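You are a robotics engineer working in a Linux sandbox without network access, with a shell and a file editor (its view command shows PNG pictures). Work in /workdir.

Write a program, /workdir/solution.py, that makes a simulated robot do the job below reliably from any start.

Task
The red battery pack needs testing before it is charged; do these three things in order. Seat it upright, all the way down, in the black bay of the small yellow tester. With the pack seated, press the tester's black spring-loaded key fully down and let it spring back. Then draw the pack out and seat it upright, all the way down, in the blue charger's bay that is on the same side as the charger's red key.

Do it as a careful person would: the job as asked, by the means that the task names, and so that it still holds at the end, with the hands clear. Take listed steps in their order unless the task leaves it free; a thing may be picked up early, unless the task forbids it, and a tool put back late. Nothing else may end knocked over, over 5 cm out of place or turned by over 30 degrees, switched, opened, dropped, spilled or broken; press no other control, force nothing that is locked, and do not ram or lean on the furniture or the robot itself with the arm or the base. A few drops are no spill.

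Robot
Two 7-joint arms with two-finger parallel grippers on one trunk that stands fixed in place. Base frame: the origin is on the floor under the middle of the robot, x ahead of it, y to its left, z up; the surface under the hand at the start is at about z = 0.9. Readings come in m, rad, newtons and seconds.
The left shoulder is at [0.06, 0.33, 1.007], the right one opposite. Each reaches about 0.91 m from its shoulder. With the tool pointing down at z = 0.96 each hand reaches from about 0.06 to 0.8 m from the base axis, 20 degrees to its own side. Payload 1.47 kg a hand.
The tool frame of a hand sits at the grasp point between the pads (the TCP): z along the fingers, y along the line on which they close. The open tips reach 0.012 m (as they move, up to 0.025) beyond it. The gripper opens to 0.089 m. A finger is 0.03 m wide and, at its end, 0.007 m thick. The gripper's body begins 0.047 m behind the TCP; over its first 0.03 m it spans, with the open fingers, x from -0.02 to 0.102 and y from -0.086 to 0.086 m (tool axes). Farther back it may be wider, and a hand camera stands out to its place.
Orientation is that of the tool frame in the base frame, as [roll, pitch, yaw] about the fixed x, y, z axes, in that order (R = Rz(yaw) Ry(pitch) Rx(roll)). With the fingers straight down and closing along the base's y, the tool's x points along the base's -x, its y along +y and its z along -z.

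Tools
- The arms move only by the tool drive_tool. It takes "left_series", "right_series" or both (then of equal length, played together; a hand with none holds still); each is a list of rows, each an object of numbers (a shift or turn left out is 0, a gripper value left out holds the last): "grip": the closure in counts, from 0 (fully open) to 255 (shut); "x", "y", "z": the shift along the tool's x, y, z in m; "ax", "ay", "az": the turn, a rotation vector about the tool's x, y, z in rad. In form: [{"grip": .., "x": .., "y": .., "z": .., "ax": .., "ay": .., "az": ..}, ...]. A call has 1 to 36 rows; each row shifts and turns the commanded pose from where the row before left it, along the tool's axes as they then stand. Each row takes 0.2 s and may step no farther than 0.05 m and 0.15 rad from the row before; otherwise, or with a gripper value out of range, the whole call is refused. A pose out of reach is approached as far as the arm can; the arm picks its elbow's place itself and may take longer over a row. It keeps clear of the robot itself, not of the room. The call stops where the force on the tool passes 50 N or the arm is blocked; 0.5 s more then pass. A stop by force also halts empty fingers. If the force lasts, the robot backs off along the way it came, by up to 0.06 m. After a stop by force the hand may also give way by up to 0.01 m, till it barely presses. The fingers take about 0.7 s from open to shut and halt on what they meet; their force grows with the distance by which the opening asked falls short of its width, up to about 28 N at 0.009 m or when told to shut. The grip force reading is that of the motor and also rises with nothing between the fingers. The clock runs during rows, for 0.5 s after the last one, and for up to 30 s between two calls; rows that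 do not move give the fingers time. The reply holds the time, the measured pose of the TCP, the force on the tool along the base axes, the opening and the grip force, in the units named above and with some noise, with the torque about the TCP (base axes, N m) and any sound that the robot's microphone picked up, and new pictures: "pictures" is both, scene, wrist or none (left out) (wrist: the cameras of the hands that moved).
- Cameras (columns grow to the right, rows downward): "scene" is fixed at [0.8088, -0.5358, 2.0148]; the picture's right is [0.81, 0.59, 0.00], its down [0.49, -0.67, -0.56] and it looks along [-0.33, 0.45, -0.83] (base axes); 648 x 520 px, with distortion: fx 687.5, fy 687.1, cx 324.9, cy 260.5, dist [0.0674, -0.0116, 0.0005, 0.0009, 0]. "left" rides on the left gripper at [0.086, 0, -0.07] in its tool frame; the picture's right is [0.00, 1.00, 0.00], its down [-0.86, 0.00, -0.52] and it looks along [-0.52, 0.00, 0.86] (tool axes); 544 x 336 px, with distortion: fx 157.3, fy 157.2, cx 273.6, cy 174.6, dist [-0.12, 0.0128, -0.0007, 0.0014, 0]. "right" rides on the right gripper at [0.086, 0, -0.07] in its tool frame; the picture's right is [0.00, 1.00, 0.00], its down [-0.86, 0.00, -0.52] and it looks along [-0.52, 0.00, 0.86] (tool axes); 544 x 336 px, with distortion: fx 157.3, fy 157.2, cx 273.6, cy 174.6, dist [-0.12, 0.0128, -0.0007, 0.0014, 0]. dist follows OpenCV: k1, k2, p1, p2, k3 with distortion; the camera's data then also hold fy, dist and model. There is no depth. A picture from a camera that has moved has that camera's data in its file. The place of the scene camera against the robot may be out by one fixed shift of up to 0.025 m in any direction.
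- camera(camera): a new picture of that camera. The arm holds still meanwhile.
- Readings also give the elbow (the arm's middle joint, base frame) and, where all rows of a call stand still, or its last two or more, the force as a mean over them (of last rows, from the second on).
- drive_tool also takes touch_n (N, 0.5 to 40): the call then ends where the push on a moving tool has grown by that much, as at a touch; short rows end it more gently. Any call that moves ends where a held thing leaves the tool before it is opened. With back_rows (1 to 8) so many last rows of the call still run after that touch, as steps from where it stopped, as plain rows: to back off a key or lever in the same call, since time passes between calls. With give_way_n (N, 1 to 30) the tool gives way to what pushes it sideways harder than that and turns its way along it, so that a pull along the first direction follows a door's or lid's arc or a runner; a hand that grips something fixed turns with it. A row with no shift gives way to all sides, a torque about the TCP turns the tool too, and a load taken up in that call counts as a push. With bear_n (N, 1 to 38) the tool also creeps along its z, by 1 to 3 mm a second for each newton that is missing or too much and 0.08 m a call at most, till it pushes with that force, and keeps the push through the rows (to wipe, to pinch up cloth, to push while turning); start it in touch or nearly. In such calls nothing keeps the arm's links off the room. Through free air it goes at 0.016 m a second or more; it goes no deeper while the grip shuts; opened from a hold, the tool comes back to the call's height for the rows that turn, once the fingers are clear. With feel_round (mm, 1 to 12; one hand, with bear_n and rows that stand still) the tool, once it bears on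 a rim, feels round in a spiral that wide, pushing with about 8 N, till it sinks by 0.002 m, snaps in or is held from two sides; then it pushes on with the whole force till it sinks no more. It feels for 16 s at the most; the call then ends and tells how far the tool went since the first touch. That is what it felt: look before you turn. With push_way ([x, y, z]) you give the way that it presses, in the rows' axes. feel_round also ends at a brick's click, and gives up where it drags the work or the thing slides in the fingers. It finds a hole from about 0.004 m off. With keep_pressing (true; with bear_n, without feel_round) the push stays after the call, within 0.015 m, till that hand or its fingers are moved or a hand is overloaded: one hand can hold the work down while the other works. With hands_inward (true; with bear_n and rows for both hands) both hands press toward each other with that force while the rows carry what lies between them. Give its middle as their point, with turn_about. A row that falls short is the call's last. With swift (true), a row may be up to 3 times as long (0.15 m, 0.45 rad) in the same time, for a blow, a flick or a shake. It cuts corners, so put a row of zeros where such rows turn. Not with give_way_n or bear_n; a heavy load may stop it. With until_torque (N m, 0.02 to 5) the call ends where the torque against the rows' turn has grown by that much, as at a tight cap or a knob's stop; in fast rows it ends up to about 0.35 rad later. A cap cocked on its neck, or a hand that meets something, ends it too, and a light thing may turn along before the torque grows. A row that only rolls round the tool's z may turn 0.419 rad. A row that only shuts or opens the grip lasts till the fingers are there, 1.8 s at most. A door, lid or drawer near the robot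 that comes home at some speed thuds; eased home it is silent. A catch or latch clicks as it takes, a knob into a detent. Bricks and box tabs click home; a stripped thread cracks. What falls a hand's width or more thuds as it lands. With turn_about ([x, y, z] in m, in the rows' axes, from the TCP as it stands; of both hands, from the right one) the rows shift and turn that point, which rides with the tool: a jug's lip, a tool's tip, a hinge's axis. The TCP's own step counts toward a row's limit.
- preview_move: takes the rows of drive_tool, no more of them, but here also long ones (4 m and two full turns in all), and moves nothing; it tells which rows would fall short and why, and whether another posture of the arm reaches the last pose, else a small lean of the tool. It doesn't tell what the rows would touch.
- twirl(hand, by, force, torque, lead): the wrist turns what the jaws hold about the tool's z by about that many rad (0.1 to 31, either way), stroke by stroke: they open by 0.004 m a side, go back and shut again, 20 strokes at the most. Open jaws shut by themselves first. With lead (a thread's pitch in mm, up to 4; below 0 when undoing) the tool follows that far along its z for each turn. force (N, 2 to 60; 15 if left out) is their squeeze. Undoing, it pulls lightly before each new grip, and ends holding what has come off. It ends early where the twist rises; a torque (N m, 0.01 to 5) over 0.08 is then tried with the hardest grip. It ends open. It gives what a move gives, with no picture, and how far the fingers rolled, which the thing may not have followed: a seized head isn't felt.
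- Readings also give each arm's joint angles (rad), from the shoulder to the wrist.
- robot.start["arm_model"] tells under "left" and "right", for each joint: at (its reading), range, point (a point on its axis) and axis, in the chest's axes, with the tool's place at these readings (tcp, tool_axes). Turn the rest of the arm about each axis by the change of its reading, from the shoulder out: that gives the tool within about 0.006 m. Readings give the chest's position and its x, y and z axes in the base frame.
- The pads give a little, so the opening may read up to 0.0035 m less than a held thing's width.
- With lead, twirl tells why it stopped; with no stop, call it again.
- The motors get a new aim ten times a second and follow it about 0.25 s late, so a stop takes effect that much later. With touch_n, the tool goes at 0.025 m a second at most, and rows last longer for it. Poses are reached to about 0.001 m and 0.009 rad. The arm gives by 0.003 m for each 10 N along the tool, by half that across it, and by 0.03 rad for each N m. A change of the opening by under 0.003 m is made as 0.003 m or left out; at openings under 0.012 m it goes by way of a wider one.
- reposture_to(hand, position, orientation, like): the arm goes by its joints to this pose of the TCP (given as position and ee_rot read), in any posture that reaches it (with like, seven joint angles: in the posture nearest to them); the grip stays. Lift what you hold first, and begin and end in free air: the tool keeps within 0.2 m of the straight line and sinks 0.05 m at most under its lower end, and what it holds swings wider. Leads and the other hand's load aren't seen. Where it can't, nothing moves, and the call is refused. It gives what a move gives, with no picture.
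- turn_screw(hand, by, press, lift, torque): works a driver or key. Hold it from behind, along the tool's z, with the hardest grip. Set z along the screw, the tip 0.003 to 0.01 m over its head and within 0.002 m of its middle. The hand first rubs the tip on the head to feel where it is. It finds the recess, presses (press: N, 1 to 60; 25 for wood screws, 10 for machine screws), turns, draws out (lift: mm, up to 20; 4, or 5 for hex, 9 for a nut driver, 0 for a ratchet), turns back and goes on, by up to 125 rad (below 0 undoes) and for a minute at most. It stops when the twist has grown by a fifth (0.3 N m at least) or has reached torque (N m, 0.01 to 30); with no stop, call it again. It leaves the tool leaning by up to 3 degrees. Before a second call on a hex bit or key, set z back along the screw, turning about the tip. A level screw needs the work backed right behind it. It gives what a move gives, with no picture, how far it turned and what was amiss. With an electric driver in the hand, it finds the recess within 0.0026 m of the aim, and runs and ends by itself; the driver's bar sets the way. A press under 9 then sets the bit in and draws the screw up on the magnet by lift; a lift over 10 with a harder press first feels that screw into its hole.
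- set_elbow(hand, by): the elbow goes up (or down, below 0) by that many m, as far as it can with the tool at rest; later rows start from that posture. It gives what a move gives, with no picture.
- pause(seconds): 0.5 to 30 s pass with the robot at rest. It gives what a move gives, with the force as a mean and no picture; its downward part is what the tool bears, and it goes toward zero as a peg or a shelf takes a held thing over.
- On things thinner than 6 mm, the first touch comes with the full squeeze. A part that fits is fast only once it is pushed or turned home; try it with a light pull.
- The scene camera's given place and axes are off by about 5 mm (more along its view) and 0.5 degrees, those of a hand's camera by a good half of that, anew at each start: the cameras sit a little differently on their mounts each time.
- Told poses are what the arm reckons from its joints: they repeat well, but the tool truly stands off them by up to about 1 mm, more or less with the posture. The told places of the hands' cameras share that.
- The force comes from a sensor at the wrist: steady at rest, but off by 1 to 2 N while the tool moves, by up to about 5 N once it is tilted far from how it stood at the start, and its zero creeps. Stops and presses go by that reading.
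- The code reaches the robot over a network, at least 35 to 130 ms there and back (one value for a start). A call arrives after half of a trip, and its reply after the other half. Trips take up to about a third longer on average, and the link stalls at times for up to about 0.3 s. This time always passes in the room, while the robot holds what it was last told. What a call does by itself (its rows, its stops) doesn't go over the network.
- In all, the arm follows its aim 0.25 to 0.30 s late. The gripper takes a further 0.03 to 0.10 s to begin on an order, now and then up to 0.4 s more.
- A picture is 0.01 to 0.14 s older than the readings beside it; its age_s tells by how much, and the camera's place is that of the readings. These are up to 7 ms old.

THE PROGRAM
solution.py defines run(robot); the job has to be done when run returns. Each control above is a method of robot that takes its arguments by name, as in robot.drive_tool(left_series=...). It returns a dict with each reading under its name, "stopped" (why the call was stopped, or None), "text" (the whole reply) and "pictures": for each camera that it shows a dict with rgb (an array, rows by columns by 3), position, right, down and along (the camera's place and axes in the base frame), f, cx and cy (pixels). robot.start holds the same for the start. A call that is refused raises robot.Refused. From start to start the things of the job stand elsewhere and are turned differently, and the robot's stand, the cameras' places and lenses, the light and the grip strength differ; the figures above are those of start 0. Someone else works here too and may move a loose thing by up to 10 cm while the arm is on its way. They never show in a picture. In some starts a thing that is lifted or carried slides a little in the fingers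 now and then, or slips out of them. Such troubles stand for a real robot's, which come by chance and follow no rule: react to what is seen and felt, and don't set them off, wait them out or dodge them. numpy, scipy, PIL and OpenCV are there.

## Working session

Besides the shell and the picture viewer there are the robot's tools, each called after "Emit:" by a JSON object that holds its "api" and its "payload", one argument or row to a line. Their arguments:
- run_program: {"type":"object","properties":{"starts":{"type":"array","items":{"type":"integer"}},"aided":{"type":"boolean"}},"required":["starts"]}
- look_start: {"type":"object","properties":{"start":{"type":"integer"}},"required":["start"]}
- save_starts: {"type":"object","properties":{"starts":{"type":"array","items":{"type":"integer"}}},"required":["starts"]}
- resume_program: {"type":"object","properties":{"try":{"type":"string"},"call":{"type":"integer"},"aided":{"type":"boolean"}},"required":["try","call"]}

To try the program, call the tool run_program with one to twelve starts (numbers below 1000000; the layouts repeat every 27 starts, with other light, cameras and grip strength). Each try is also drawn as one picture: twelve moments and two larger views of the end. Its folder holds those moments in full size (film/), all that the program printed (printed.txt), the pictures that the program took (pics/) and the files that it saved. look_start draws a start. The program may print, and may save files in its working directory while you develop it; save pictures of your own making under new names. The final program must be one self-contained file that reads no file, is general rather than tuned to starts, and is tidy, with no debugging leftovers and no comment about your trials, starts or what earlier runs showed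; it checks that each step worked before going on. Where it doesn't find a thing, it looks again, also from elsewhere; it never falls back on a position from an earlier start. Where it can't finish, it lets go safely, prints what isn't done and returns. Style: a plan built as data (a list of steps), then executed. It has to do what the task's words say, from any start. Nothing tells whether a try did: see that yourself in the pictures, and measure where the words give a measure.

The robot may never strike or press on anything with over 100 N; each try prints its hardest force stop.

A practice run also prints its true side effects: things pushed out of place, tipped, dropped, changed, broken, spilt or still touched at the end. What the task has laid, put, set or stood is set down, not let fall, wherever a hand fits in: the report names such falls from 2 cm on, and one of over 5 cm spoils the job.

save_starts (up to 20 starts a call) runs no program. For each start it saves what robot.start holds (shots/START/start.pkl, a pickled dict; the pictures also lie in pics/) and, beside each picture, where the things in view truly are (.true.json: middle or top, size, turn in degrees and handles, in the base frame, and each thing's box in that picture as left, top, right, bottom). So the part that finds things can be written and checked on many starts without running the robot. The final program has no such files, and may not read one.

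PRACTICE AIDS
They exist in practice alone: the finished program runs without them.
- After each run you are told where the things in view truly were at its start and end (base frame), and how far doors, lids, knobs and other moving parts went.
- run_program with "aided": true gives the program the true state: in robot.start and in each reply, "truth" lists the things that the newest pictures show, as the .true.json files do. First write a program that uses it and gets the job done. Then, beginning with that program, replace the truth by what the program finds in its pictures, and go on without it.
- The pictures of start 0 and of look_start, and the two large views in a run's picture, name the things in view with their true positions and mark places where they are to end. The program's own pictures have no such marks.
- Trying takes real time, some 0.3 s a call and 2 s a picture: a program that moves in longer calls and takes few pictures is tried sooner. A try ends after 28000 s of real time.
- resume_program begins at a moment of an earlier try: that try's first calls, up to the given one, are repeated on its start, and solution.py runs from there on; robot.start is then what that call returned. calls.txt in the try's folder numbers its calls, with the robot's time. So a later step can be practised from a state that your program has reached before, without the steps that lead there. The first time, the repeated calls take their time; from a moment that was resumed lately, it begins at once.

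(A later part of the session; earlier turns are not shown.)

View /workdir/dev/t.png

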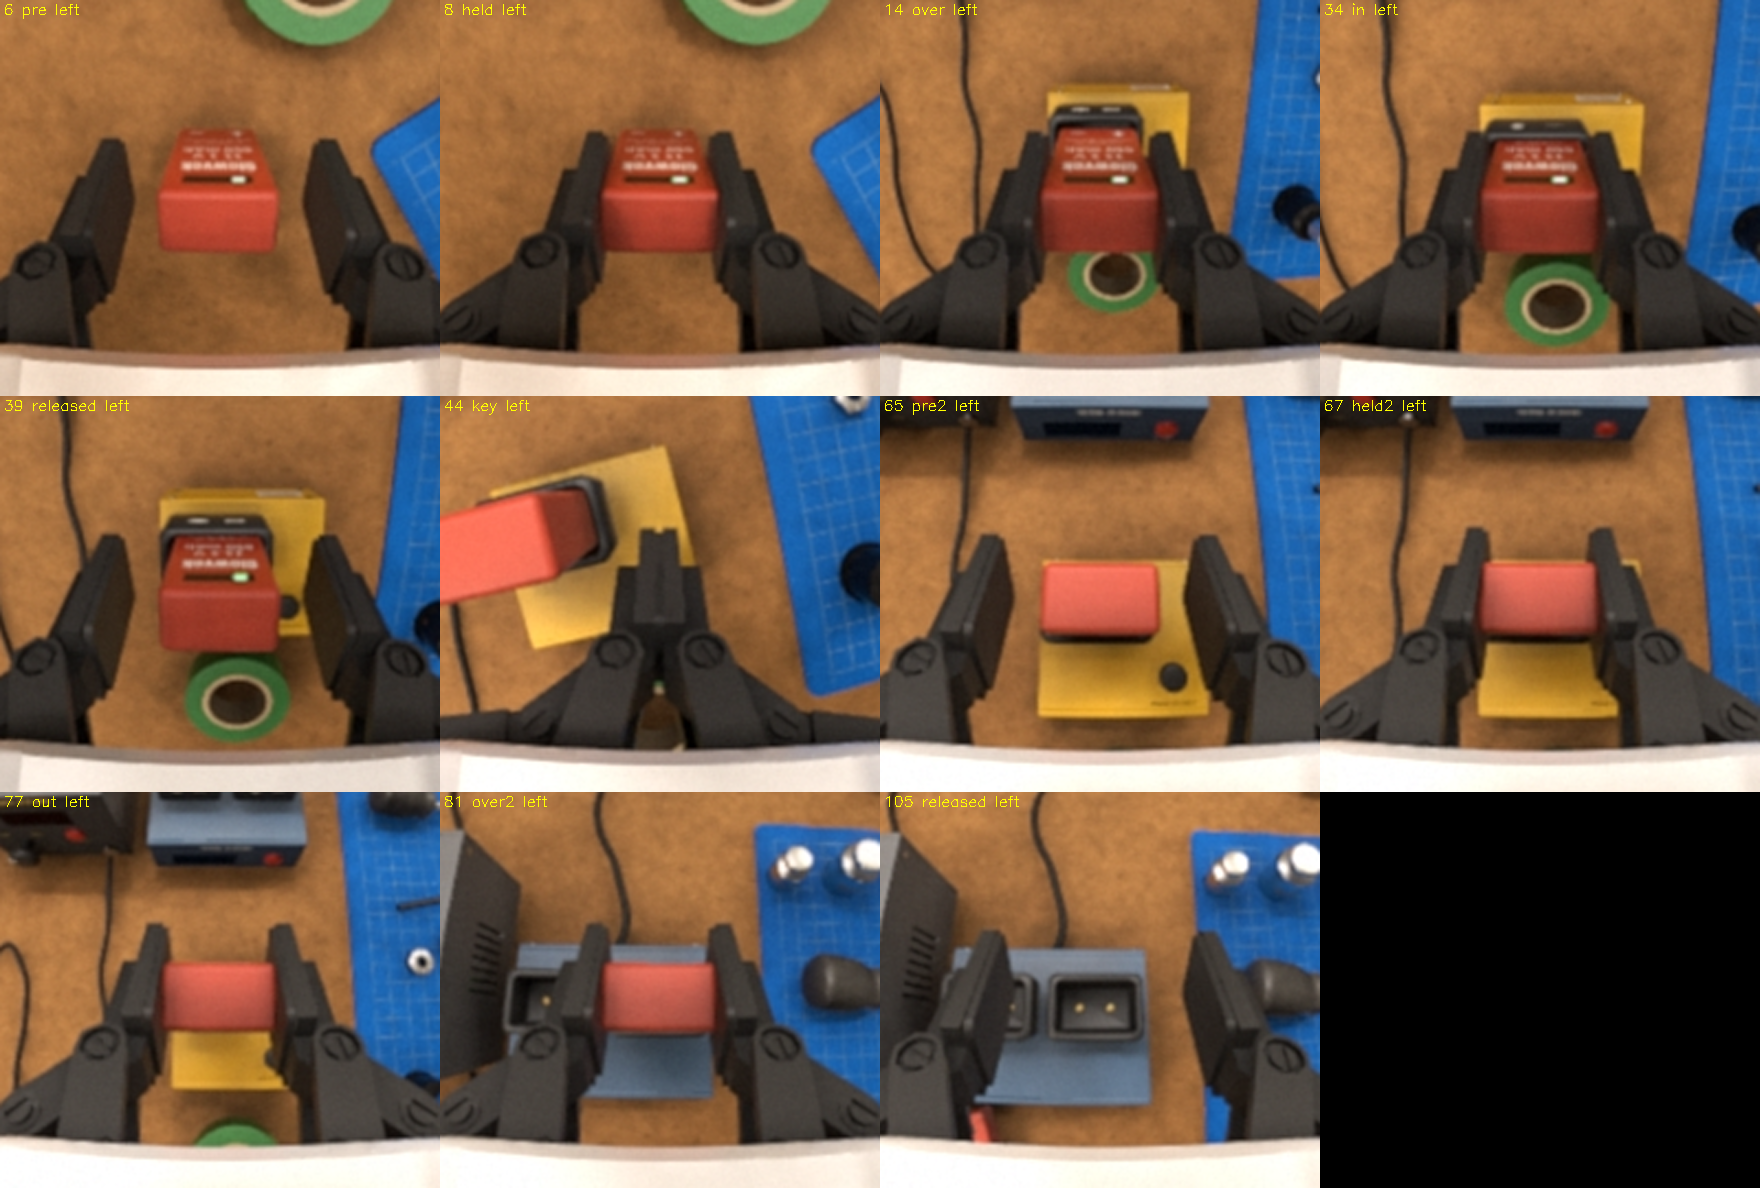

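```bash
cd /workdir && cat > dev/aided1.py <<'E'
import numpy as np, pickle, time
from scipy.spatial.transform import Rotation as Ro
rad=np.radians; UP=np.array([0,0,1.])
def ori(head,p):
    z=np.array([np.sin(p)*np.cos(head),np.sin(p)*np.sin(head),-np.cos(p)])
    y=np.array([np.sin(head),-np.cos(head),0])
    return np.column_stack([np.cross(y,z),y,z])
def rv(w): return Ro.from_rotvec(w).as_matrix()
def leg(a,b,way=0,step=0.035,turn=0.13):
    (p,R),(q,S)=a,b
    ax=np.cross(R[:,2],S[:,2]); s=np.linalg.norm(ax)
    swing=ax/max(s,1e-9)*np.arctan2(s,R[:,2]@S[:,2])
    M=(rv(swing)@R).T@S; tw=np.arctan2(M[1,0],M[0,0])
    if way: tw-=np.sign(tw)*2*np.pi
    n=int(max(1,np.ceil(np.linalg.norm(q-p)/step),np.ceil((abs(tw)+np.linalg.norm(swing))/turn)))
    return [(p+(q-p)*t,rv(swing*t)@R@rv([0,0,tw*t])) for t in np.arange(1,n+1)/n]
def rows(a,poses):
    out=[]
    for b in poses:
        out.append(dict(zip(['x','y','z','ax','ay','az'],map(float,np.r_[a[1].T@(b[0]-a[0]),Ro.from_matrix(a[1].T@b[1]).as_rotvec()])))); a=b
    return out
class A:
    def __init__(s,robot):
        s.r=robot; s.last=robot.start; s.log=[('start',robot.start)]; s.f=open('notes.txt','w'); s.aim={h:s.pose(h) for h in('left','right')}
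    def pr(s,*a): print(*a,file=s.f,flush=True)
    def pose(s,h): return np.array(s.last[h+'_position']),Ro.from_euler('xyz',s.last[h+'_ee_rot']).as_matrix()
    def keep(s,tag,rep): s.last={**s.last,**rep}; s.log.append((tag,{**s.last,'pictures':rep.get('pictures')})); return rep
    def plan(s,h,goals,step=0.035):
        for ways in ([0,0,0],[1,0,0],[0,1,0],[1,1,0]):
            a=s.aim[h]; out=[]; k=0; coarse=[]
            for g in goals:
                big=Ro.from_matrix(a[1].T@g[1]).magnitude()>0.9
                w=ways[k] if big else 0; k+=big
                out+=leg(a,g,w,step); coarse+=leg(a,g,w,0.3,0.8); a=g
            if any(ways[k:]): continue
            rep=s.r.preview_move(**{h+'_series':rows(s.aim[h],coarse)})
            if 'short' not in rep['text']: return out
            s.pr('   preview',h,ways,rep['text'][:260])
        return None
    def go(s,h,goals,tag='',grip=None,step=0.035,settle=2,check=True,**kw):
        if check: poses=s.plan(h,goals,step)
        else:
            poses=[];a=s.aim[h]
            for g in goals: poses+=leg(a,g,0,step); a=g
        if poses is None: raise RuntimeError('no path '+tag)
        rs=rows(s.aim[h],poses)+[{} for _ in range(settle)]
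        if grip is not None: rs[0]['grip']=grip
        while rs:
            part,rs=rs[:36],rs[36:]
            rep=s.keep(tag,s.r.drive_tool(**{h+'_series':part},**({} if rs else kw)))
            if rep['stopped']: break
        s.say(h,tag,*goals[-1]); s.aim[h]=s.pose(h) if rep['stopped'] else goals[-1]
        return rep
    def say(s,h,tag,P=None,R=None):
        rep=s.last;p,r=s.pose(h)
        e='' if P is None else f'err {np.round((p-P)*1000,1)} {np.round(np.degrees(Ro.from_matrix(r@R.T).as_rotvec()),2)}'
        t=s.pack()
        s.pr(tag,h[0],'t',rep['time'],'p',p,e,'F',rep[h+'_contact_force'],'w',rep[h+'_gripper_width'],'q7',rep[h+'_joint angles'][6],'stop',rep['stopped'],s.log[-1][1]['text'].count('heard') and rep['heard'],'| PACK',t['centre'],t['yaw'],t['tilt'],np.round(r.T@(np.array(t['centre'])-p)*1000,0))
    def thing(s,name):
        for tag,r in s.log[::-1]:
            t=[t for t in r['truth'] if t['name']==name]
            if t: return t[0]
    def pack(s):
        if not hasattr(s,'blue'):
            tb=np.array(s.thing('tester bay')['top']); s.blue=tb+[-0.179,-0.232,-0.005]
        for tag,r in s.log[::-1]:
            t=[t for t in r['truth'] if t['name']=='battery pack' and np.linalg.norm(np.array(t['centre'])-s.blue)>0.01]
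            if t: return t[0]
    def grip(s,h,g,tag='',**kw):
        rep=s.keep(tag,s.r.drive_tool(**{h+'_series':[{'grip':g}]},**kw)); s.say(h,tag); return rep
CAM=np.array([0.086,0,-0.07])
def G(top,R): return top-0.012*UP-0.005*R[:,2],R
def up(g,d): return g[0]+d*UP,g[1]
def eye(c,R): return np.array(c)-R@CAM,R
def run(robot):
    a=A(robot)
    try: job(a,robot)
    except RuntimeError as e: a.pr('FAIL',e); print('FAIL',e)
    finally: pickle.dump(a.log,open('log.pkl','wb'))
def job(a,robot):
    ser={}
    for h,sg in(('left',1),('right',-1)):
        mid=(np.array([0.40,sg*0.21,1.18]),ori(-sg*np.pi/2,0)); end=eye([0.52,sg*0.15,1.22],ori(0,rad(30)))
        ps=leg(a.aim[h],mid)+leg(mid,end); ser[h]=rows(a.aim[h],ps); a.aim[h]=end
    n=max(map(len,ser.values()))+2
    a.keep('survey',robot.drive_tool(**{h+'_series':r+[{}]*(n-len(r)) for h,r in ser.items()},pictures='both'))
    for h in ser: a.say(h,'survey',*a.aim[h])
    park={h:(np.array([0.30,sg*0.42,1.18]),ori(0,0)) for h,sg in(('left',1),('right',-1))}
    other={'left':'right','right':'left'}
    def use(h):
        o=other[h]
        if np.linalg.norm(a.aim[o][0]-park[o][0])>0.01:
            a.go(o,[(np.r_[min(a.aim[o][0][0],0.6),a.aim[o][0][1],1.13],a.aim[o][1]),park[o]],'park',settle=0)
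    def baypose(name):
        t=a.thing(name); return np.array(t['top']),rad(t['yaw']+90)
    def seat(h,name,p,tag):
        b,hd=baypose(name); R=ori(hd,rad(p)); g=G(b+0.064*UP,R)
        a.go(h,[(np.r_[a.aim[h][0][:2],1.04],a.aim[h][1]),(np.r_[(g[0]-[0.06,0,0])[:2],1.04],R)],tag+'_near',pictures='both')
        if a.last[h+'_gripper_width']<0.02: return False
        b,hd=baypose(name); R=ori(hd,rad(p)); g=G(b+0.064*UP,R)
        a.go(h,[(np.r_[g[0][:2],1.04],R),up(g,0.032)],tag+'_over',pictures='both',check=False)
        if a.last[h+'_gripper_width']<0.02: return False
        t=a.pack(); pp,RR=a.pose(h)
        d=b-np.array(t['centre']); d[0]-=0.032*rad(t['tilt']); d[2]=0
        s=a.aim[h][0]+d
        a.go(h,[(s,R)],tag+'_align',check=False)
        gap=t['centre'][2]-0.032-b[2]
        a.go(h,[(s-(gap+0.008)*UP,R)],tag+'_in',check=False,step=0.002,touch_n=3,settle=0,pictures='wrist')
        if a.last[h+'_gripper_width']<0.02: return False
        a.keep('p',robot.pause(seconds=0.5)); a.say(h,'pause')
        if a.pack()['centre'][2]-0.032-b[2]>0.002: raise RuntimeError('rim')
        a.grip(h,90,tag+'_open',pictures='wrist')
        a.go(h,[up(a.aim[h],0.05)],tag+'_up',check=False,pictures='both')
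        return True
    def pick(h,p,tag,hd=None):
        for _ in range(4):
            t=a.pack(); top=np.array(t['centre'])+0.032*UP
            if t['tilt']>5: raise RuntimeError('lying')
            g=G(top,ori(rad(t['yaw']+90),rad(p)))
            a.go(h,[(np.r_[a.aim[h][0][:2],max(a.aim[h][0][2],1.04)],a.aim[h][1]),up(g,0.07)],tag+'_above',grip=90,pictures='wrist')
            if np.linalg.norm(np.array(a.pack()['centre'])-t['centre'])>0.002: a.pr('MOVED above'); continue
            a.go(h,[g],tag+'_at',check=False,step=0.02,pictures='wrist')
            if np.linalg.norm(np.array(a.pack()['centre'])-t['centre'])>0.002: a.pr('MOVED at'); continue
            a.grip(h,255,tag+'_held',pictures='both'); return
    def lost(h):
        a.pr('LOST')
        a.keep('p',robot.pause(seconds=1)); p=np.array(a.pack()['centre'])
        a.go(h,[(np.r_[a.aim[h][0][:2],1.08],a.aim[h][1]),eye([min(p[0],0.7),p[1],1.18],ori(0,rad(30)))],'lost1',grip=0,pictures='both')
        p=np.array(a.pack()['centre'])
        for d in ([-0.07,0.06],[0,-0.07]): a.go(h,[eye([min(p[0],0.7)+d[0],p[1]+d[1],1.12],ori(0,rad(30)))],'lost2',pictures='wrist')
        raise RuntimeError('lost')
    t=a.pack(); h='left' if t['centre'][1]>-0.05 else 'right'
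    use(h)
    tb,_=baypose('tester bay')
    for d in([-0.03,0.05,0.15],[0.03,-0.06,0.15]):
        a.go(h,[eye(tb+d,ori(0,rad(30)))],'tester_look',pictures='wrist')
    t=a.pack(); top=np.array(t['centre'])+0.032*UP
    hd=(rad(t['yaw']+90)+np.pi/2)%np.pi-np.pi/2
    a.go(h,[(np.r_[a.aim[h][0][:2],1.05],a.aim[h][1]),(top+0.05*UP,ori(hd,0)),(top+0.015*UP,ori(hd,0))],'label_look',pictures='wrist')
    pick(h,25,'g1')
    if not seat(h,'tester bay',25,'s1'): lost(h)
    key=np.array(a.thing('test key')['handles'][0]); _,hd=baypose('tester bay')
    R=ori(hd+rad(-15),rad(30)); K=(key-R@[-0.0135,0,0.025],R)
    a.go(h,[up(K,0.09)],'key_above',grip=255,pictures='wrist')
    a.go(h,[up(K,0.006)],'key_near',check=False,step=0.02,pictures='wrist')
    a.go(h,[up(K,-0.012)],'key_press',check=False,step=0.002,touch_n=6,settle=0); a.pr(a.last['text'][:300])
    a.go(h,[up(K,0.09)],'key_up',check=False,step=0.02)
    cb,_=baypose('charger right bay')
    h2='left' if cb[1]>0 else 'right'; 
    p=25 if cb[0]<0.75 else 35 if cb[0]<0.8 else 46
    use(h2)
    for d in([-0.09,0.0,0.15],[-0.02,-0.02,0.14]):
        a.go(h2,[(np.r_[a.aim[h2][0][:2],max(1.04,a.aim[h2][0][2])],a.aim[h2][1]),eye(cb+d,ori(0,rad(p)))],'charger_look',grip=0,pictures='wrist')
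    pick(h2,p,'g2')
    if not seat(h2,'charger right bay',p,'s2'): lost(h2)
    a.pr('DONE')
E
cp dev/aided1.py solution.py
```

```text
(no output)
```

Emit:
{"api": "run_program", "payload": {
  "starts": [0,1,2],
  "aided": true
}}

```text
start 0: the program ran to its end; ended at 86 s after 46 calls; force stops 0; side effects: none; picture: runs/006_start0/film.png
truly, at the start (base frame, m): battery pack middle [0.34, -0.106, 0.932], turned 127.0 degrees; tester bay top [0.579, 0.062, 0.937], turned -90.0 degrees; test key middle [0.547, 0.028, 0.935], slid to -0.0 (shut 0.0, open 0.002); charger right bay top [0.728, 0.029, 0.947], turned -90.0 degrees; insulating tape middle [0.475, 0.05, 0.909], turned -90.0 degrees; soldering iron cord middle [0.546, 0.211, 0.906]; battery tester middle [0.565, 0.05, 0.929], turned -90.0 degrees; battery pack middle [0.4, -0.17, 0.932], turned -90.0 degrees; knurled shaft cap middle [0.515, -0.075, 0.942], turned -90.0 degrees; brushless motor middle [0.515, -0.075, 0.922], turned -90.0 degrees; knurled shaft cap middle [0.495, -0.135, 0.942], turned -90.0 degrees; nail brush middle [0.475, 0.42, 0.917], turned -86.0 degrees; temperature dial middle [0.679, 0.202, 0.929], turned to 90.0 degrees (shut 0.0, open 270.0); brushless motor middle [0.495, -0.135, 0.922], turned -90.0 degrees; circuit board middle [0.57, 0.365, 0.905], turned -96.0 degrees; soldering iron middle [0.706, 0.285, 0.936], turned -90.0 degrees
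truly, at the end (base frame, m): battery pack middle [0.728, 0.029, 0.979], turned -90.0 degrees; tester bay top [0.581, 0.061, 0.937], turned -92.0 degrees; test key middle [0.547, 0.028, 0.935], slid to -0.0 (shut 0.0, open 0.002); charger right bay top [0.728, 0.029, 0.947], turned -90.0 degrees; battery charger middle [0.72, 0.055, 0.934], turned -90.0 degrees; test weight middle [0.815, -0.06, 0.922], turned -90.0 degrees; soldering station middle [0.75, 0.18, 0.943], turned -90.0 degrees; stubby screwdriver middle [0.735, -0.11, 0.919], turned -98.0 degrees; test weight middle [0.815, -0.105, 0.925], turned -90.0 degrees; battery tester middle [0.566, 0.05, 0.929], turned -92.0 degrees; nut middle [0.605, -0.085, 0.907], turned -90.0 degrees; battery charger cord middle [0.898, 0.061, 0.916]; hex key middle [0.67, -0.12, 0.905], turned -80.0 degrees; nut middle [0.617, -0.115, 0.907], turned -73.0 degrees; test weight middle [0.815, -0.165, 0.932], turned -90.0 degrees; nut middle [0.605, -0.145, 0.907], turned -56.0 degrees
truly, parts that move: test key slides from 0 (shut) to 2 (open) mm: -0 at the start, -0 to 1.6 on the way, -0 at the end; temperature dial turns from 0 (shut) to 270 (open) degrees: 90 at the start, 90 to 90 on the way, 90 at the end; soldering station power key slides from 0 (shut) to 2 (open) mm: -0 at the start, -0 to -0 on the way, -0 at the end; charger power key slides from 0 (shut) to 2 (open) mm: -0 at the start, -0 to -0 on the way, -0 at the end; front sensor cable third length turns from 0 (shut) to 100 (open) degrees: -0 at the start, -0 to -0 on the way, -0 at the end; black jumper wire fourth length turns from 0 (shut) to 100 (open) degrees: 0 at the start, 0 to 0 on the way, 0 at the end; top sensor cable third length turns from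 0 (shut) to 100 (open) degrees: -0 at the start, -0 to -0 on the way, -0 at the end

start 1: the program ran to its end; ended at 66 s after 42 calls; force stops 0; side effects: none; picture: runs/006_start1/film.png
truly, at the start (base frame, m): battery pack middle [0.342, 0.191, 0.932], turned -131.0 degrees; tester bay top [0.579, 0.062, 0.937], turned -90.0 degrees; test key middle [0.547, 0.028, 0.935], slid to -0.0 (shut 0.0, open 0.002); charger right bay top [0.728, 0.029, 0.947], turned -90.0 degrees; battery pack middle [0.4, -0.17, 0.932], turned -90.0 degrees; knurled shaft cap middle [0.495, -0.135, 0.942], turned -90.0 degrees; knurled shaft cap middle [0.515, -0.075, 0.942], turned -90.0 degrees; brushless motor middle [0.495, -0.135, 0.922], turned -90.0 degrees; brushless motor middle [0.515, -0.075, 0.922], turned -90.0 degrees; insulating tape middle [0.475, 0.05, 0.909], turned -90.0 degrees; soldering iron cord middle [0.546, 0.211, 0.906]; battery tester middle [0.565, 0.05, 0.929], turned -90.0 degrees; nail brush middle [0.475, 0.42, 0.917], turned -86.0 degrees; nut middle [0.605, -0.085, 0.907], turned -90.0 degrees; nut middle [0.605, -0.145, 0.907], turned -56.0 degrees; nut middle [0.617, -0.115, 0.907], turned -73.0 degrees
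truly, at the end (base frame, m): battery pack middle [0.716, 0.029, 0.975], turned -89.0 degrees; tester bay top [0.579, 0.062, 0.937], turned -90.0 degrees; test key middle [0.547, 0.028, 0.935], slid to -0.0 (shut 0.0, open 0.002); charger right bay top [0.753, 0.025, 0.947], turned -75.0 degrees; battery charger middle [0.739, 0.048, 0.934], turned -75.0 degrees; test weight middle [0.815, -0.06, 0.922], turned -90.0 degrees; soldering station middle [0.75, 0.18, 0.943], turned -90.0 degrees; stubby screwdriver middle [0.735, -0.11, 0.919], turned -98.0 degrees; test weight middle [0.815, -0.105, 0.925], turned -90.0 degrees; battery tester middle [0.565, 0.05, 0.929], turned -90.0 degrees; hex key middle [0.67, -0.12, 0.905], turned -80.0 degrees; battery charger cord middle [0.906, 0.071, 0.916]; test weight middle [0.815, -0.165, 0.932], turned -90.0 degrees; nut middle [0.605, -0.145, 0.907], turned -56.0 degrees; knurled shaft cap middle [0.515, -0.075, 0.942], turned -90.0 degrees; brushless motor middle [0.515, -0.075, 0.922], turned -90.0 degrees
truly, parts that move: test key slides from 0 (shut) to 2 (open) mm: -0 at the start, -0 to 1.6 on the way, -0 at the end; soldering station power key slides from 0 (shut) to 2 (open) mm: -0 at the start, -0 to -0 on the way, -0 at the end; temperature dial turns from 0 (shut) to 270 (open) degrees: 90 at the start, 90 to 90 on the way, 90 at the end; charger power key slides from 0 (shut) to 2 (open) mm: -0 at the start, -0 to -0 on the way, -0 at the end

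start 2: the program ran to its end; ended at 78 s after 44 calls; force stops 0; side effects: none; picture: runs/006_start2/film.png
truly, at the start (base frame, m): battery pack middle [0.286, -0.012, 0.932], turned -142.0 degrees; tester bay top [0.629, 0.012, 0.937], turned -90.0 degrees; test key middle [0.597, -0.022, 0.935], slid to -0.0 (shut 0.0, open 0.002); charger right bay top [0.778, -0.021, 0.947], turned -90.0 degrees; battery pack middle [0.45, -0.22, 0.932], turned -90.0 degrees; knurled shaft cap middle [0.545, -0.185, 0.942], turned -90.0 degrees; insulating tape middle [0.525, 0.0, 0.909], turned -90.0 degrees; knurled shaft cap middle [0.565, -0.125, 0.942], turned -90.0 degrees; brushless motor middle [0.545, -0.185, 0.922], turned -90.0 degrees; soldering iron cord middle [0.596, 0.161, 0.906]; brushless motor middle [0.565, -0.125, 0.922], turned -90.0 degrees; battery tester middle [0.615, 0.0, 0.929], turned -90.0 degrees; nail brush middle [0.525, 0.37, 0.917], turned -86.0 degrees; circuit board middle [0.62, 0.315, 0.905], turned -96.0 degrees; nut middle [0.655, -0.195, 0.907], turned -56.0 degrees; nut middle [0.655, -0.135, 0.907], turned -90.0 degrees
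truly, at the end (base frame, m): battery pack middle [0.778, -0.021, 0.979], turned -90.0 degrees; tester bay top [0.627, 0.014, 0.937], turned -95.0 degrees; test key middle [0.592, -0.017, 0.935], slid to -0.0 (shut 0.0, open 0.002); charger right bay top [0.778, -0.021, 0.947], turned -90.0 degrees; battery charger middle [0.77, 0.005, 0.934], turned -90.0 degrees; charger power key middle [0.728, -0.029, 0.921], slid to -0.0 (shut 0.0, open 0.002); soldering station power key middle [0.738, 0.11, 0.941], slid to -0.0 (shut 0.0, open 0.002); test weight middle [0.865, -0.11, 0.922], turned -90.0 degrees; stubby screwdriver middle [0.785, -0.16, 0.919], turned -98.0 degrees; soldering station middle [0.8, 0.13, 0.943], turned -90.0 degrees; test weight middle [0.865, -0.155, 0.925], turned -90.0 degrees; battery tester middle [0.612, 0.003, 0.929], turned -95.0 degrees; temperature dial middle [0.729, 0.152, 0.929], turned to 90.0 degrees (shut 0.0, open 270.0); nut middle [0.655, -0.135, 0.907], turned -90.0 degrees; battery charger cord middle [0.948, 0.011, 0.916]; hex key middle [0.72, -0.17, 0.905], turned -80.0 degrees
truly, parts that move: test key slides from 0 (shut) to 2 (open) mm: -0 at the start, -0 to 1.5 on the way, -0 at the end; temperature dial turns from 0 (shut) to 270 (open) degrees: 90 at the start, 90 to 90 on the way, 90 at the end; soldering station power key slides from 0 (shut) to 2 (open) mm: -0 at the start, -0 to -0 on the way, -0 at the end; charger power key slides from 0 (shut) to 2 (open) mm: -0 at the start, -0 to -0 on the way, -0 at the end
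```

```bash
cd /workdir; sed 's/ stop None//; s/ 0 |/ |/; s/  */ /g' runs/006_start0/notes.txt | cut -c1-230; echo; grep -h "preview\|FAIL\|MOVED\|LOST\|s2_\|key_pr" runs/006_start[12]/notes.txt | sed 's/ stop None//; s/ 0 |/ |/; s/  */ /g' | cut -c1-250
```

```text
survey l t 7.0 p [0.4805 0.1497 1.1166] err [-0. -0.3 0.2] [ 0.03 -0.02 -0.21] F [0.4, -0.1, -0.2] w 0.0889 q7 0.637 | PACK [0.34, -0.106, 0.932] 127.0 0 [-213. 256. 90.]
survey r t 7.0 p [ 0.4803 -0.1502 1.1164] err [-0.2 -0.2 0. ] [-0.02 -0.02 0.16] F [-0.2, 0.1, -0.1] w 0.0889 q7 0.492 | PACK [0.34, -0.106, 0.932] 127.0 0 [-214. -45. 90.]
park l t 9.8 p [0.3 0.4201 1.1805] err [0. 0.1 0.5] [-0.21 -0.29 -0.12] F [0.1, -0.4, 0.0] w 0.0889 q7 0.049 | PACK [0.34, -0.106, 0.932] 127.0 0 [ 40. 525. 251.]
tester_look r t 12.7 p [0.5096 0.1116 0.9834] err [ 0.1 -0.4 0. ] [-0.02 -0.02 0.16] F [0.1, 0.1, 0.2] w 0.0889 q7 1.346 | PACK [0.34, -0.106, 0.932] 127.0 0 [-173. 217. -41.]
tester_look r t 14.5 p [0.5698 0.0013 0.9839] err [ 0.3 -0.7 0.5] [ 0.02 -0.02 0.01] F [-0.1, 0.0, 0.1] w 0.0889 q7 1.105 | PACK [0.34, -0.106, 0.932] 127.0 0 [-225. 107. -70.]
label_look r t 17.9 p [ 0.3402 -0.1071 0.9795] err [ 0.2 -1.1 0.5] [ 0.14 -0.04 -0.1 ] F [-0.1, 0.0, 0.1] w 0.0889 q7 -0.138 | PACK [0.34, -0.106, 0.932] 127.0 0 [ 0. -1. 48.]
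g1_above r t 26.2 p [ 0.342 -0.1046 1.0264] err [ 0.3 0.1 -0.1] [ 0.04 0. -0.14] F [0.2, 0.1, -0.3] w 0.0581 q7 -2.594 | PACK [0.34, -0.106, 0.932] 127.0 0 [-38. 0. 87.]
g1_at r t 27.9 p [ 0.3419 -0.1049 0.9559] err [ 0.2 -0.2 -0.6] [-0.05 -0.06 -0.09] F [0.1, -0.1, -0.2] w 0.0581 q7 -2.578 | PACK [0.34, -0.106, 0.932] 127.0 0 [-8. 0. 23.]
g1_held r t 29.4 p [ 0.3419 -0.1049 0.956 ] F [0.1, 0.1, -0.1] w 0.0339 q7 -2.578 | PACK [0.34, -0.106, 0.932] 127.0 0 [-8. 0. 23.]
 preview right [0, 0, 0] right hand would fall short: row 3, 4, 5, 6 (row 3: joint 1, 7 at its end (1 is at the shoulder); short by 0.007 m and 0.07 rad; another posture of the arm reaches the last pose)
s1_near r t 38.9 p [0.5174 0.0617 1.0393] err [ 0.5 -0.3 -0.7] [0.19 0.02 0.2 ] F [-0.3, 0.3, -0.7] w 0.0339 q7 1.241 | PACK [0.519, 0.062, 1.015] -90.0 0 [-9. -0. 23.]
s1_over r t 40.5 p [0.5766 0.0614 1.0251] err [-0.3 -0.6 -0.4] [0.19 0.02 0.2 ] F [-0.1, 0.2, -0.4] w 0.0339 q7 1.206 | PACK [0.579, 0.061, 1.001] -90.0 0 [-8. 0. 23.]
s1_align r t 41.6 p [0.577 0.0629 1.0255] err [ 0.1 -0.1 -0. ] [0.19 0.02 0.2 ] F [-0.1, 0.2, -0.4] w 0.0339 q7 1.206 | PACK [0.579, 0.063, 1.002] -90.0 0 [-8. -0. 22.]
s1_in r t 46.1 p [0.5782 0.0626 0.9928] err [ 1.3 -0.4 7.3] [0.08 0.02 0.15] F [-0.1, 0.0, 0.4] w 0.0339 q7 1.25 stop stopped in row 19 (right hand): the force on the tool changed by as much as was asked; the commanded pose now li
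pause r t 47.1 p [0.5782 0.0626 0.9928] F [0.1, 0.0, 0.4] w 0.0339 q7 1.25 | PACK [0.58, 0.063, 0.969] -90.0 0 [-8. -0. 22.]
s1_open r t 48.1 p [0.5782 0.0626 0.9928] F [0.0, 0.0, 0.3] w 0.0573 q7 1.258 | PACK [0.58, 0.062, 0.969] -90.0 0 [-8. 1. 22.]
s1_up r t 49.5 p [0.5777 0.0628 1.0426] err [-0.5 0.2 -0.2] [ 0. 0. -0.52] F [0.2, 0.0, 0.1] w 0.0573 q7 1.194 | PACK [0.58, 0.062, 0.969] -90.0 0 [-29. 1. 68.]
key_above r t 51.1 p [0.5457 0.028 1.0554] err [-0.5 -0.2 -0. ] [-0.13 -0.17 -0.23] F [0.1, 0.1, 0.3] w 0.0 q7 1.484 | PACK [0.58, 0.062, 0.969] -90.0 0 [-23. -42. 87.]
key_near r t 53.1 p [0.5454 0.0287 0.9716] err [-0.8 0.5 0.2] [-0.13 -0.17 -0.23] F [0.0, 0.2, 0.2] w 0.0 q7 1.635 | PACK [0.58, 0.062, 0.969] -90.0 0 [ 20. -41. 15.]
key_press r t 55.4 p [0.5455 0.0286 0.9633] err [-0.7 0.4 9.9] [-0.13 -0.17 -0.23] F [0.0, 0.1, 1.7] w 0.0 q7 1.649 stop stopped in row 8 (right hand): the force on the tool changed by as much as was asked; the commanded pose now 
time: 55.4
left_position: [0.3004, 0.4202, 1.1805]
left_ee_rot: [3.142, -0.005, -0.002]
left_contact_force: [-0.1, 0.1, -0.1]
left_wrist_torque: [-0.01, 0.0, 0.0]
left_gripper_width: 0.0889
left_grasp_force: 0.1
left_joint angles: [0.435, -0.756, -0.398, 1.97, -0.281, 1.871, 0.049]
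left_elbow: [-0.0
key_up r t 57.3 p [0.5462 0.028 1.0554] err [-0. -0.2 -0. ] [ 0.12 0.36 -0.17] F [-0.1, 0.1, 0.2] w 0.0 q7 1.494 | PACK [0.58, 0.062, 0.969] -90.0 0 [-22. -42. 87.]
park r t 61.5 p [ 0.3003 -0.4198 1.1793] err [ 0.3 0.2 -0.7] [0.09 0. 0.11] F [0.4, 0.2, -0.4] w 0.0 q7 0.782 | PACK [0.58, 0.062, 0.969] -90.0 0 [ 281. -481. 211.]
charger_look l t 65.8 p [0.5906 0.0286 0.9997] err [ 1. -0.4 2.5] [-0.02 -0.15 -0.12] F [1.3, 1.7, 1.0] w 0.0889 q7 0.78 | PACK [0.582, 0.058, 0.971] -92.0 9 [-20. -29. 22.]
charger_look l t 67.8 p [0.6606 0.0082 0.9895] err [ 1. -0.8 2.3] [-0.19 -0.21 -0.09] F [0.7, 0.0, 0.0] w 0.0889 q7 0.705 | PACK [0.582, 0.062, 0.969] -92.0 0 [-80. -54. -15.]
g2_above l t 69.8 p [0.5798 0.0617 1.0648] err [-0.1 -0.4 1.3] [-0.1 -0.49 -0.04] F [0.5, -0.1, -0.2] w 0.0581 q7 0.642 | PACK [0.582, 0.062, 0.969] -92.0 0 [-39. -1. 87.]
g2_at l t 71.6 p [0.5805 0.061 0.9955] err [ 0.6 -1.1 2. ] [ 0.01 -0.38 0. ] F [0.8, 0.1, -0.1] w 0.0581 q7 0.703 | PACK [0.582, 0.062, 0.969] -92.0 0 [-10. -1. 25.]
g2_held l t 73.3 p [0.5804 0.061 0.9958] F [0.7, -0.1, -0.1] w 0.0339 q7 0.703 | PACK [0.582, 0.061, 0.969] -92.0 0 [-10. -0. 25.]
s2_near l t 75.3 p [0.666 0.0283 1.042 ] err [ 0.1 -0.7 2. ] [-0.08 -0.1 -0.04] F [0.6, 0.0, -0.8] w 0.0339 q7 0.618 | PACK [0.668, 0.028, 1.015] -90.0 0 [-10. 0. 25.]
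s2_over l t 76.9 p [0.7271 0.0278 1.038 ] err [ 1.2 -1.2 2.5] [-0.08 -0.1 -0.15] F [0.6, 0.1, -0.8] w 0.0339 q7 0.536 | PACK [0.729, 0.028, 1.011] -90.0 0 [-10. -0. 25.]
s2_align l t 78.1 p [0.726 0.0291 1.0377] err [ 1.1 -0.9 2.2] [-0.08 -0.1 -0.04] F [0.8, 0.1, -0.6] w 0.0339 q7 0.536 | PACK [0.728, 0.029, 1.011] -90.0 0 [-10. 0. 25.]
s2_in l t 82.6 p [0.7259 0.0293 1.0058] err [ 1. -0.7 10.3] [-0.08 -0.1 -0.15] F [0.4, 0.3, 0.3] w 0.0339 q7 0.555 stop stopped in row 19 (left hand): the force on the tool changed by as much as was asked; the commanded pose now l
pause l t 83.6 p [0.7259 0.0293 1.0058] F [0.4, 0.2, 0.2] w 0.0339 q7 0.555 | PACK [0.728, 0.029, 0.979] -90.0 0 [-9. 0. 25.]
s2_open l t 84.6 p [0.7259 0.0293 1.0057] F [0.5, 0.3, -0.2] w 0.0573 q7 0.555 | PACK [0.728, 0.029, 0.979] -90.0 0 [-9. 0. 25.]
s2_up l t 86.0 p [0.7255 0.0291 1.0553] err [-0.4 -0.2 -0.5] [0. 0. 0.] F [0.1, 0.0, 0.1] w 0.0573 q7 0.525 | PACK [0.728, 0.029, 0.979] -90.0 0 [-30. -0. 70.]
DONE

key_press l t 42.9 p [0.5459 0.0285 0.9646] err [-0.3 0.3 11.2] [0.09 0.01 0.15] F [-0.1, 0.2, 1.7] w 0.0 q7 0.677 stop stopped in row 8 (left hand): the force on the tool changed by as much as was asked; the commanded pose now lies on the row's line
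s2_near l t 57.3 p [0.6657 0.0293 1.0387] err [-0.2 0.3 -1.3] [ 0.19 -0.1 0.03] F [-0.1, 0.5, -0.6] w 0.0339 q7 0.777 | PACK [0.665, 0.031, 0.99] -89.0 4 [-21. -2. 44.]
s2_over l t 59.0 p [0.7255 0.0282 1.0342] err [-0.4 -0.8 -1.3] [0.08 0.19 0.04] F [-2.2, -0.2, -0.9] w 0.0339 q7 0.696 | PACK [0.724, 0.03, 0.986] -89.0 5 [-22. -2. 43.]
s2_align l t 60.2 p [0.7267 0.0279 1.0341] err [-0.4 -0.1 -1.4] [0.19 0.19 0.09] F [-2.7, 0.4, -0.1] w 0.0339 q7 0.693 | PACK [0.725, 0.029, 0.986] -89.0 5 [-22. -1. 43.]
s2_in l t 62.3 p [0.7262 0.0271 1.026 ] err [-0.9 -0.9 5.5] [0.08 0.19 0.04] F [-2.7, -0.2, 0.0] w 0.0339 q7 0.703 stop stopped in row 8 (left hand): the force on the tool changed by as much as was asked; the commanded pose now lies on the row's line
s2_open l t 64.4 p [0.7273 0.0275 1.026 ] F [-0.1, 0.1, 0.0] w 0.0573 q7 0.702 | PACK [0.715, 0.029, 0.975] -89.0 1 [-33. -1. 41.]
s2_up l t 65.8 p [0.7268 0.0275 1.0755] err [ 0.6 0.4 -0.5] [-0. -0.11 -0. ] F [-0.1, -0.2, -0.2] w 0.0573 q7 0.644 | PACK [0.716, 0.029, 0.975] -89.0 0 [-52. -1. 87.]
key_press l t 44.5 p [ 0.5962 -0.0223 0.9635] err [-0. -0.5 10.1] [ 0.03 -0.21 0.32] F [0.4, -0.1, 1.7] w 0.0 q7 0.796 stop stopped in row 9 (left hand): the force on the tool changed by as much as was asked; the commanded pose now lies on the row's 
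s2_near r t 66.8 p [ 0.7148 -0.0204 1.0401] err [-0.3 0.6 0.1] [ 0.17 -0.01 0. ] F [0.0, 0.1, -0.6] w 0.0339 q7 0.721 | PACK [0.718, -0.021, 1.016] -90.0 0 [-11. 1. 22.]
s2_over r t 68.5 p [ 0.7755 -0.0206 1.0357] err [0.4 0.4 0.6] [ 0.17 -0.01 -0.05] F [-0.1, 0.4, -0.4] w 0.0339 q7 0.614 | PACK [0.778, -0.02, 1.011] -90.0 0 [-12. -1. 22.]
s2_align r t 69.8 p [ 0.7748 -0.0214 1.0354] err [-0.3 0.6 0.3] [ 0.17 -0.01 -0.05] F [-0.1, 0.4, -0.4] w 0.0339 q7 0.616 | PACK [0.778, -0.021, 1.011] -90.0 0 [-11. -0. 22.]
s2_in r t 74.3 p [ 0.7756 -0.0211 1.0033] err [0.5 0.9 8.2] [ 0.17 -0.01 -0.05] F [-0.3, 0.2, 0.8] w 0.0339 q7 0.644 stop stopped in row 20 (right hand): the force on the tool changed by as much as was asked; the commanded pose now lies on the row's 
s2_open r t 76.4 p [ 0.7757 -0.021 1.0033] F [0.0, 0.3, 0.4] w 0.0573 q7 0.644 | PACK [0.778, -0.021, 0.979] -90.0 0 [-12. 0. 21.]
s2_up r t 77.8 p [ 0.7756 -0.0211 1.0528] err [ 0. 0. -0.5] [0. 0. 0.] F [-0.1, 0.4, 0.4] w 0.0573 q7 0.595 | PACK [0.778, -0.021, 0.979] -90.0 0 [-40. 0. 62.]
```

```bash
cd /workdir && grep -h -m1 "key_press" runs/006_start1/notes.txt | cut -c150-600
python3 - <<'E'
s=open('dev/aided1.py').read()
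s=s.replace("""a.go(h,[(np.r_[a.aim[h][0][:2],1.04],a.aim[h][1]),(np.r_[(g[0]-[0.06,0,0])[:2],1.04],R)],tag+'_near',pictures='both')""",
"""a.go(h,[(np.r_[a.aim[h][0][:2],1.065],a.aim[h][1])],tag+'_lift',check=False,pictures='wrist')
        if a.last[h+'_gripper_width']<0.02: return False
        a.go(h,[(np.r_[(g[0]-[0.06,0,0])[:2],1.065],R)],tag+'_near',pictures='both')""")
s=s.replace("""a.go(h,[(np.r_[g[0][:2],1.04],R),up(g,0.032)],tag+'_over',pictures='both',check=False)""",
"""a.go(h,[(np.r_[g[0][:2],1.065],R)],tag+'_high',check=False)
        if a.last[h+'_gripper_width']<0.02: return False
        a.go(h,[up(a.aim[h],b[2]+0.021+0.008-(a.pack()['centre'][2]-0.032))],tag+'_over',pictures='both',check=False)""")
s=s.replace("""        if a.pack()['centre'][2]-0.032-b[2]>0.002: raise RuntimeError('rim')""","""        if abs(a.pack()['centre'][2]-0.032-b[2])>0.002: raise RuntimeError('rim')""")
s=s.replace("""a.pr(a.last['text'][:300])""","""a.go(h,[up(a.aim[h],-0.008)],'key_more',check=False,step=0.002)""")
s=s.replace("for d in([-0.09,0.0,0.15],[-0.02,-0.02,0.14]):","for d in([-0.09,0.0,0.20],[-0.02,-0.02,0.19]):")
s=s.replace("max(1.04,a.aim[h2][0][2])","max(1.06,a.aim[h2][0][2])")
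s=s.replace("""s.aim[h]=s.pose(h) if rep['stopped'] else goals[-1]""","""s.aim[h]=s.pose(h) if rep['stopped'] or (np.linalg.norm(s.pose(h)[0]-goals[-1][0])>0.002 and tag!='key_more' and settle) else goals[-1]""")
s=s.replace("'stop',rep['stopped']","'stop',str(rep['stopped'])[:60]")
open('dev/aided1.py','w').write(s); open('solution.py','w').write(s)
E
```

```text
: the force on the tool changed by as much as was asked; the commanded pose now lies on the row's line, as far along as the tool got click | PACK [0.58, 0.062, 0.969] -90.0 0 [ 23. -41.   8.]
```

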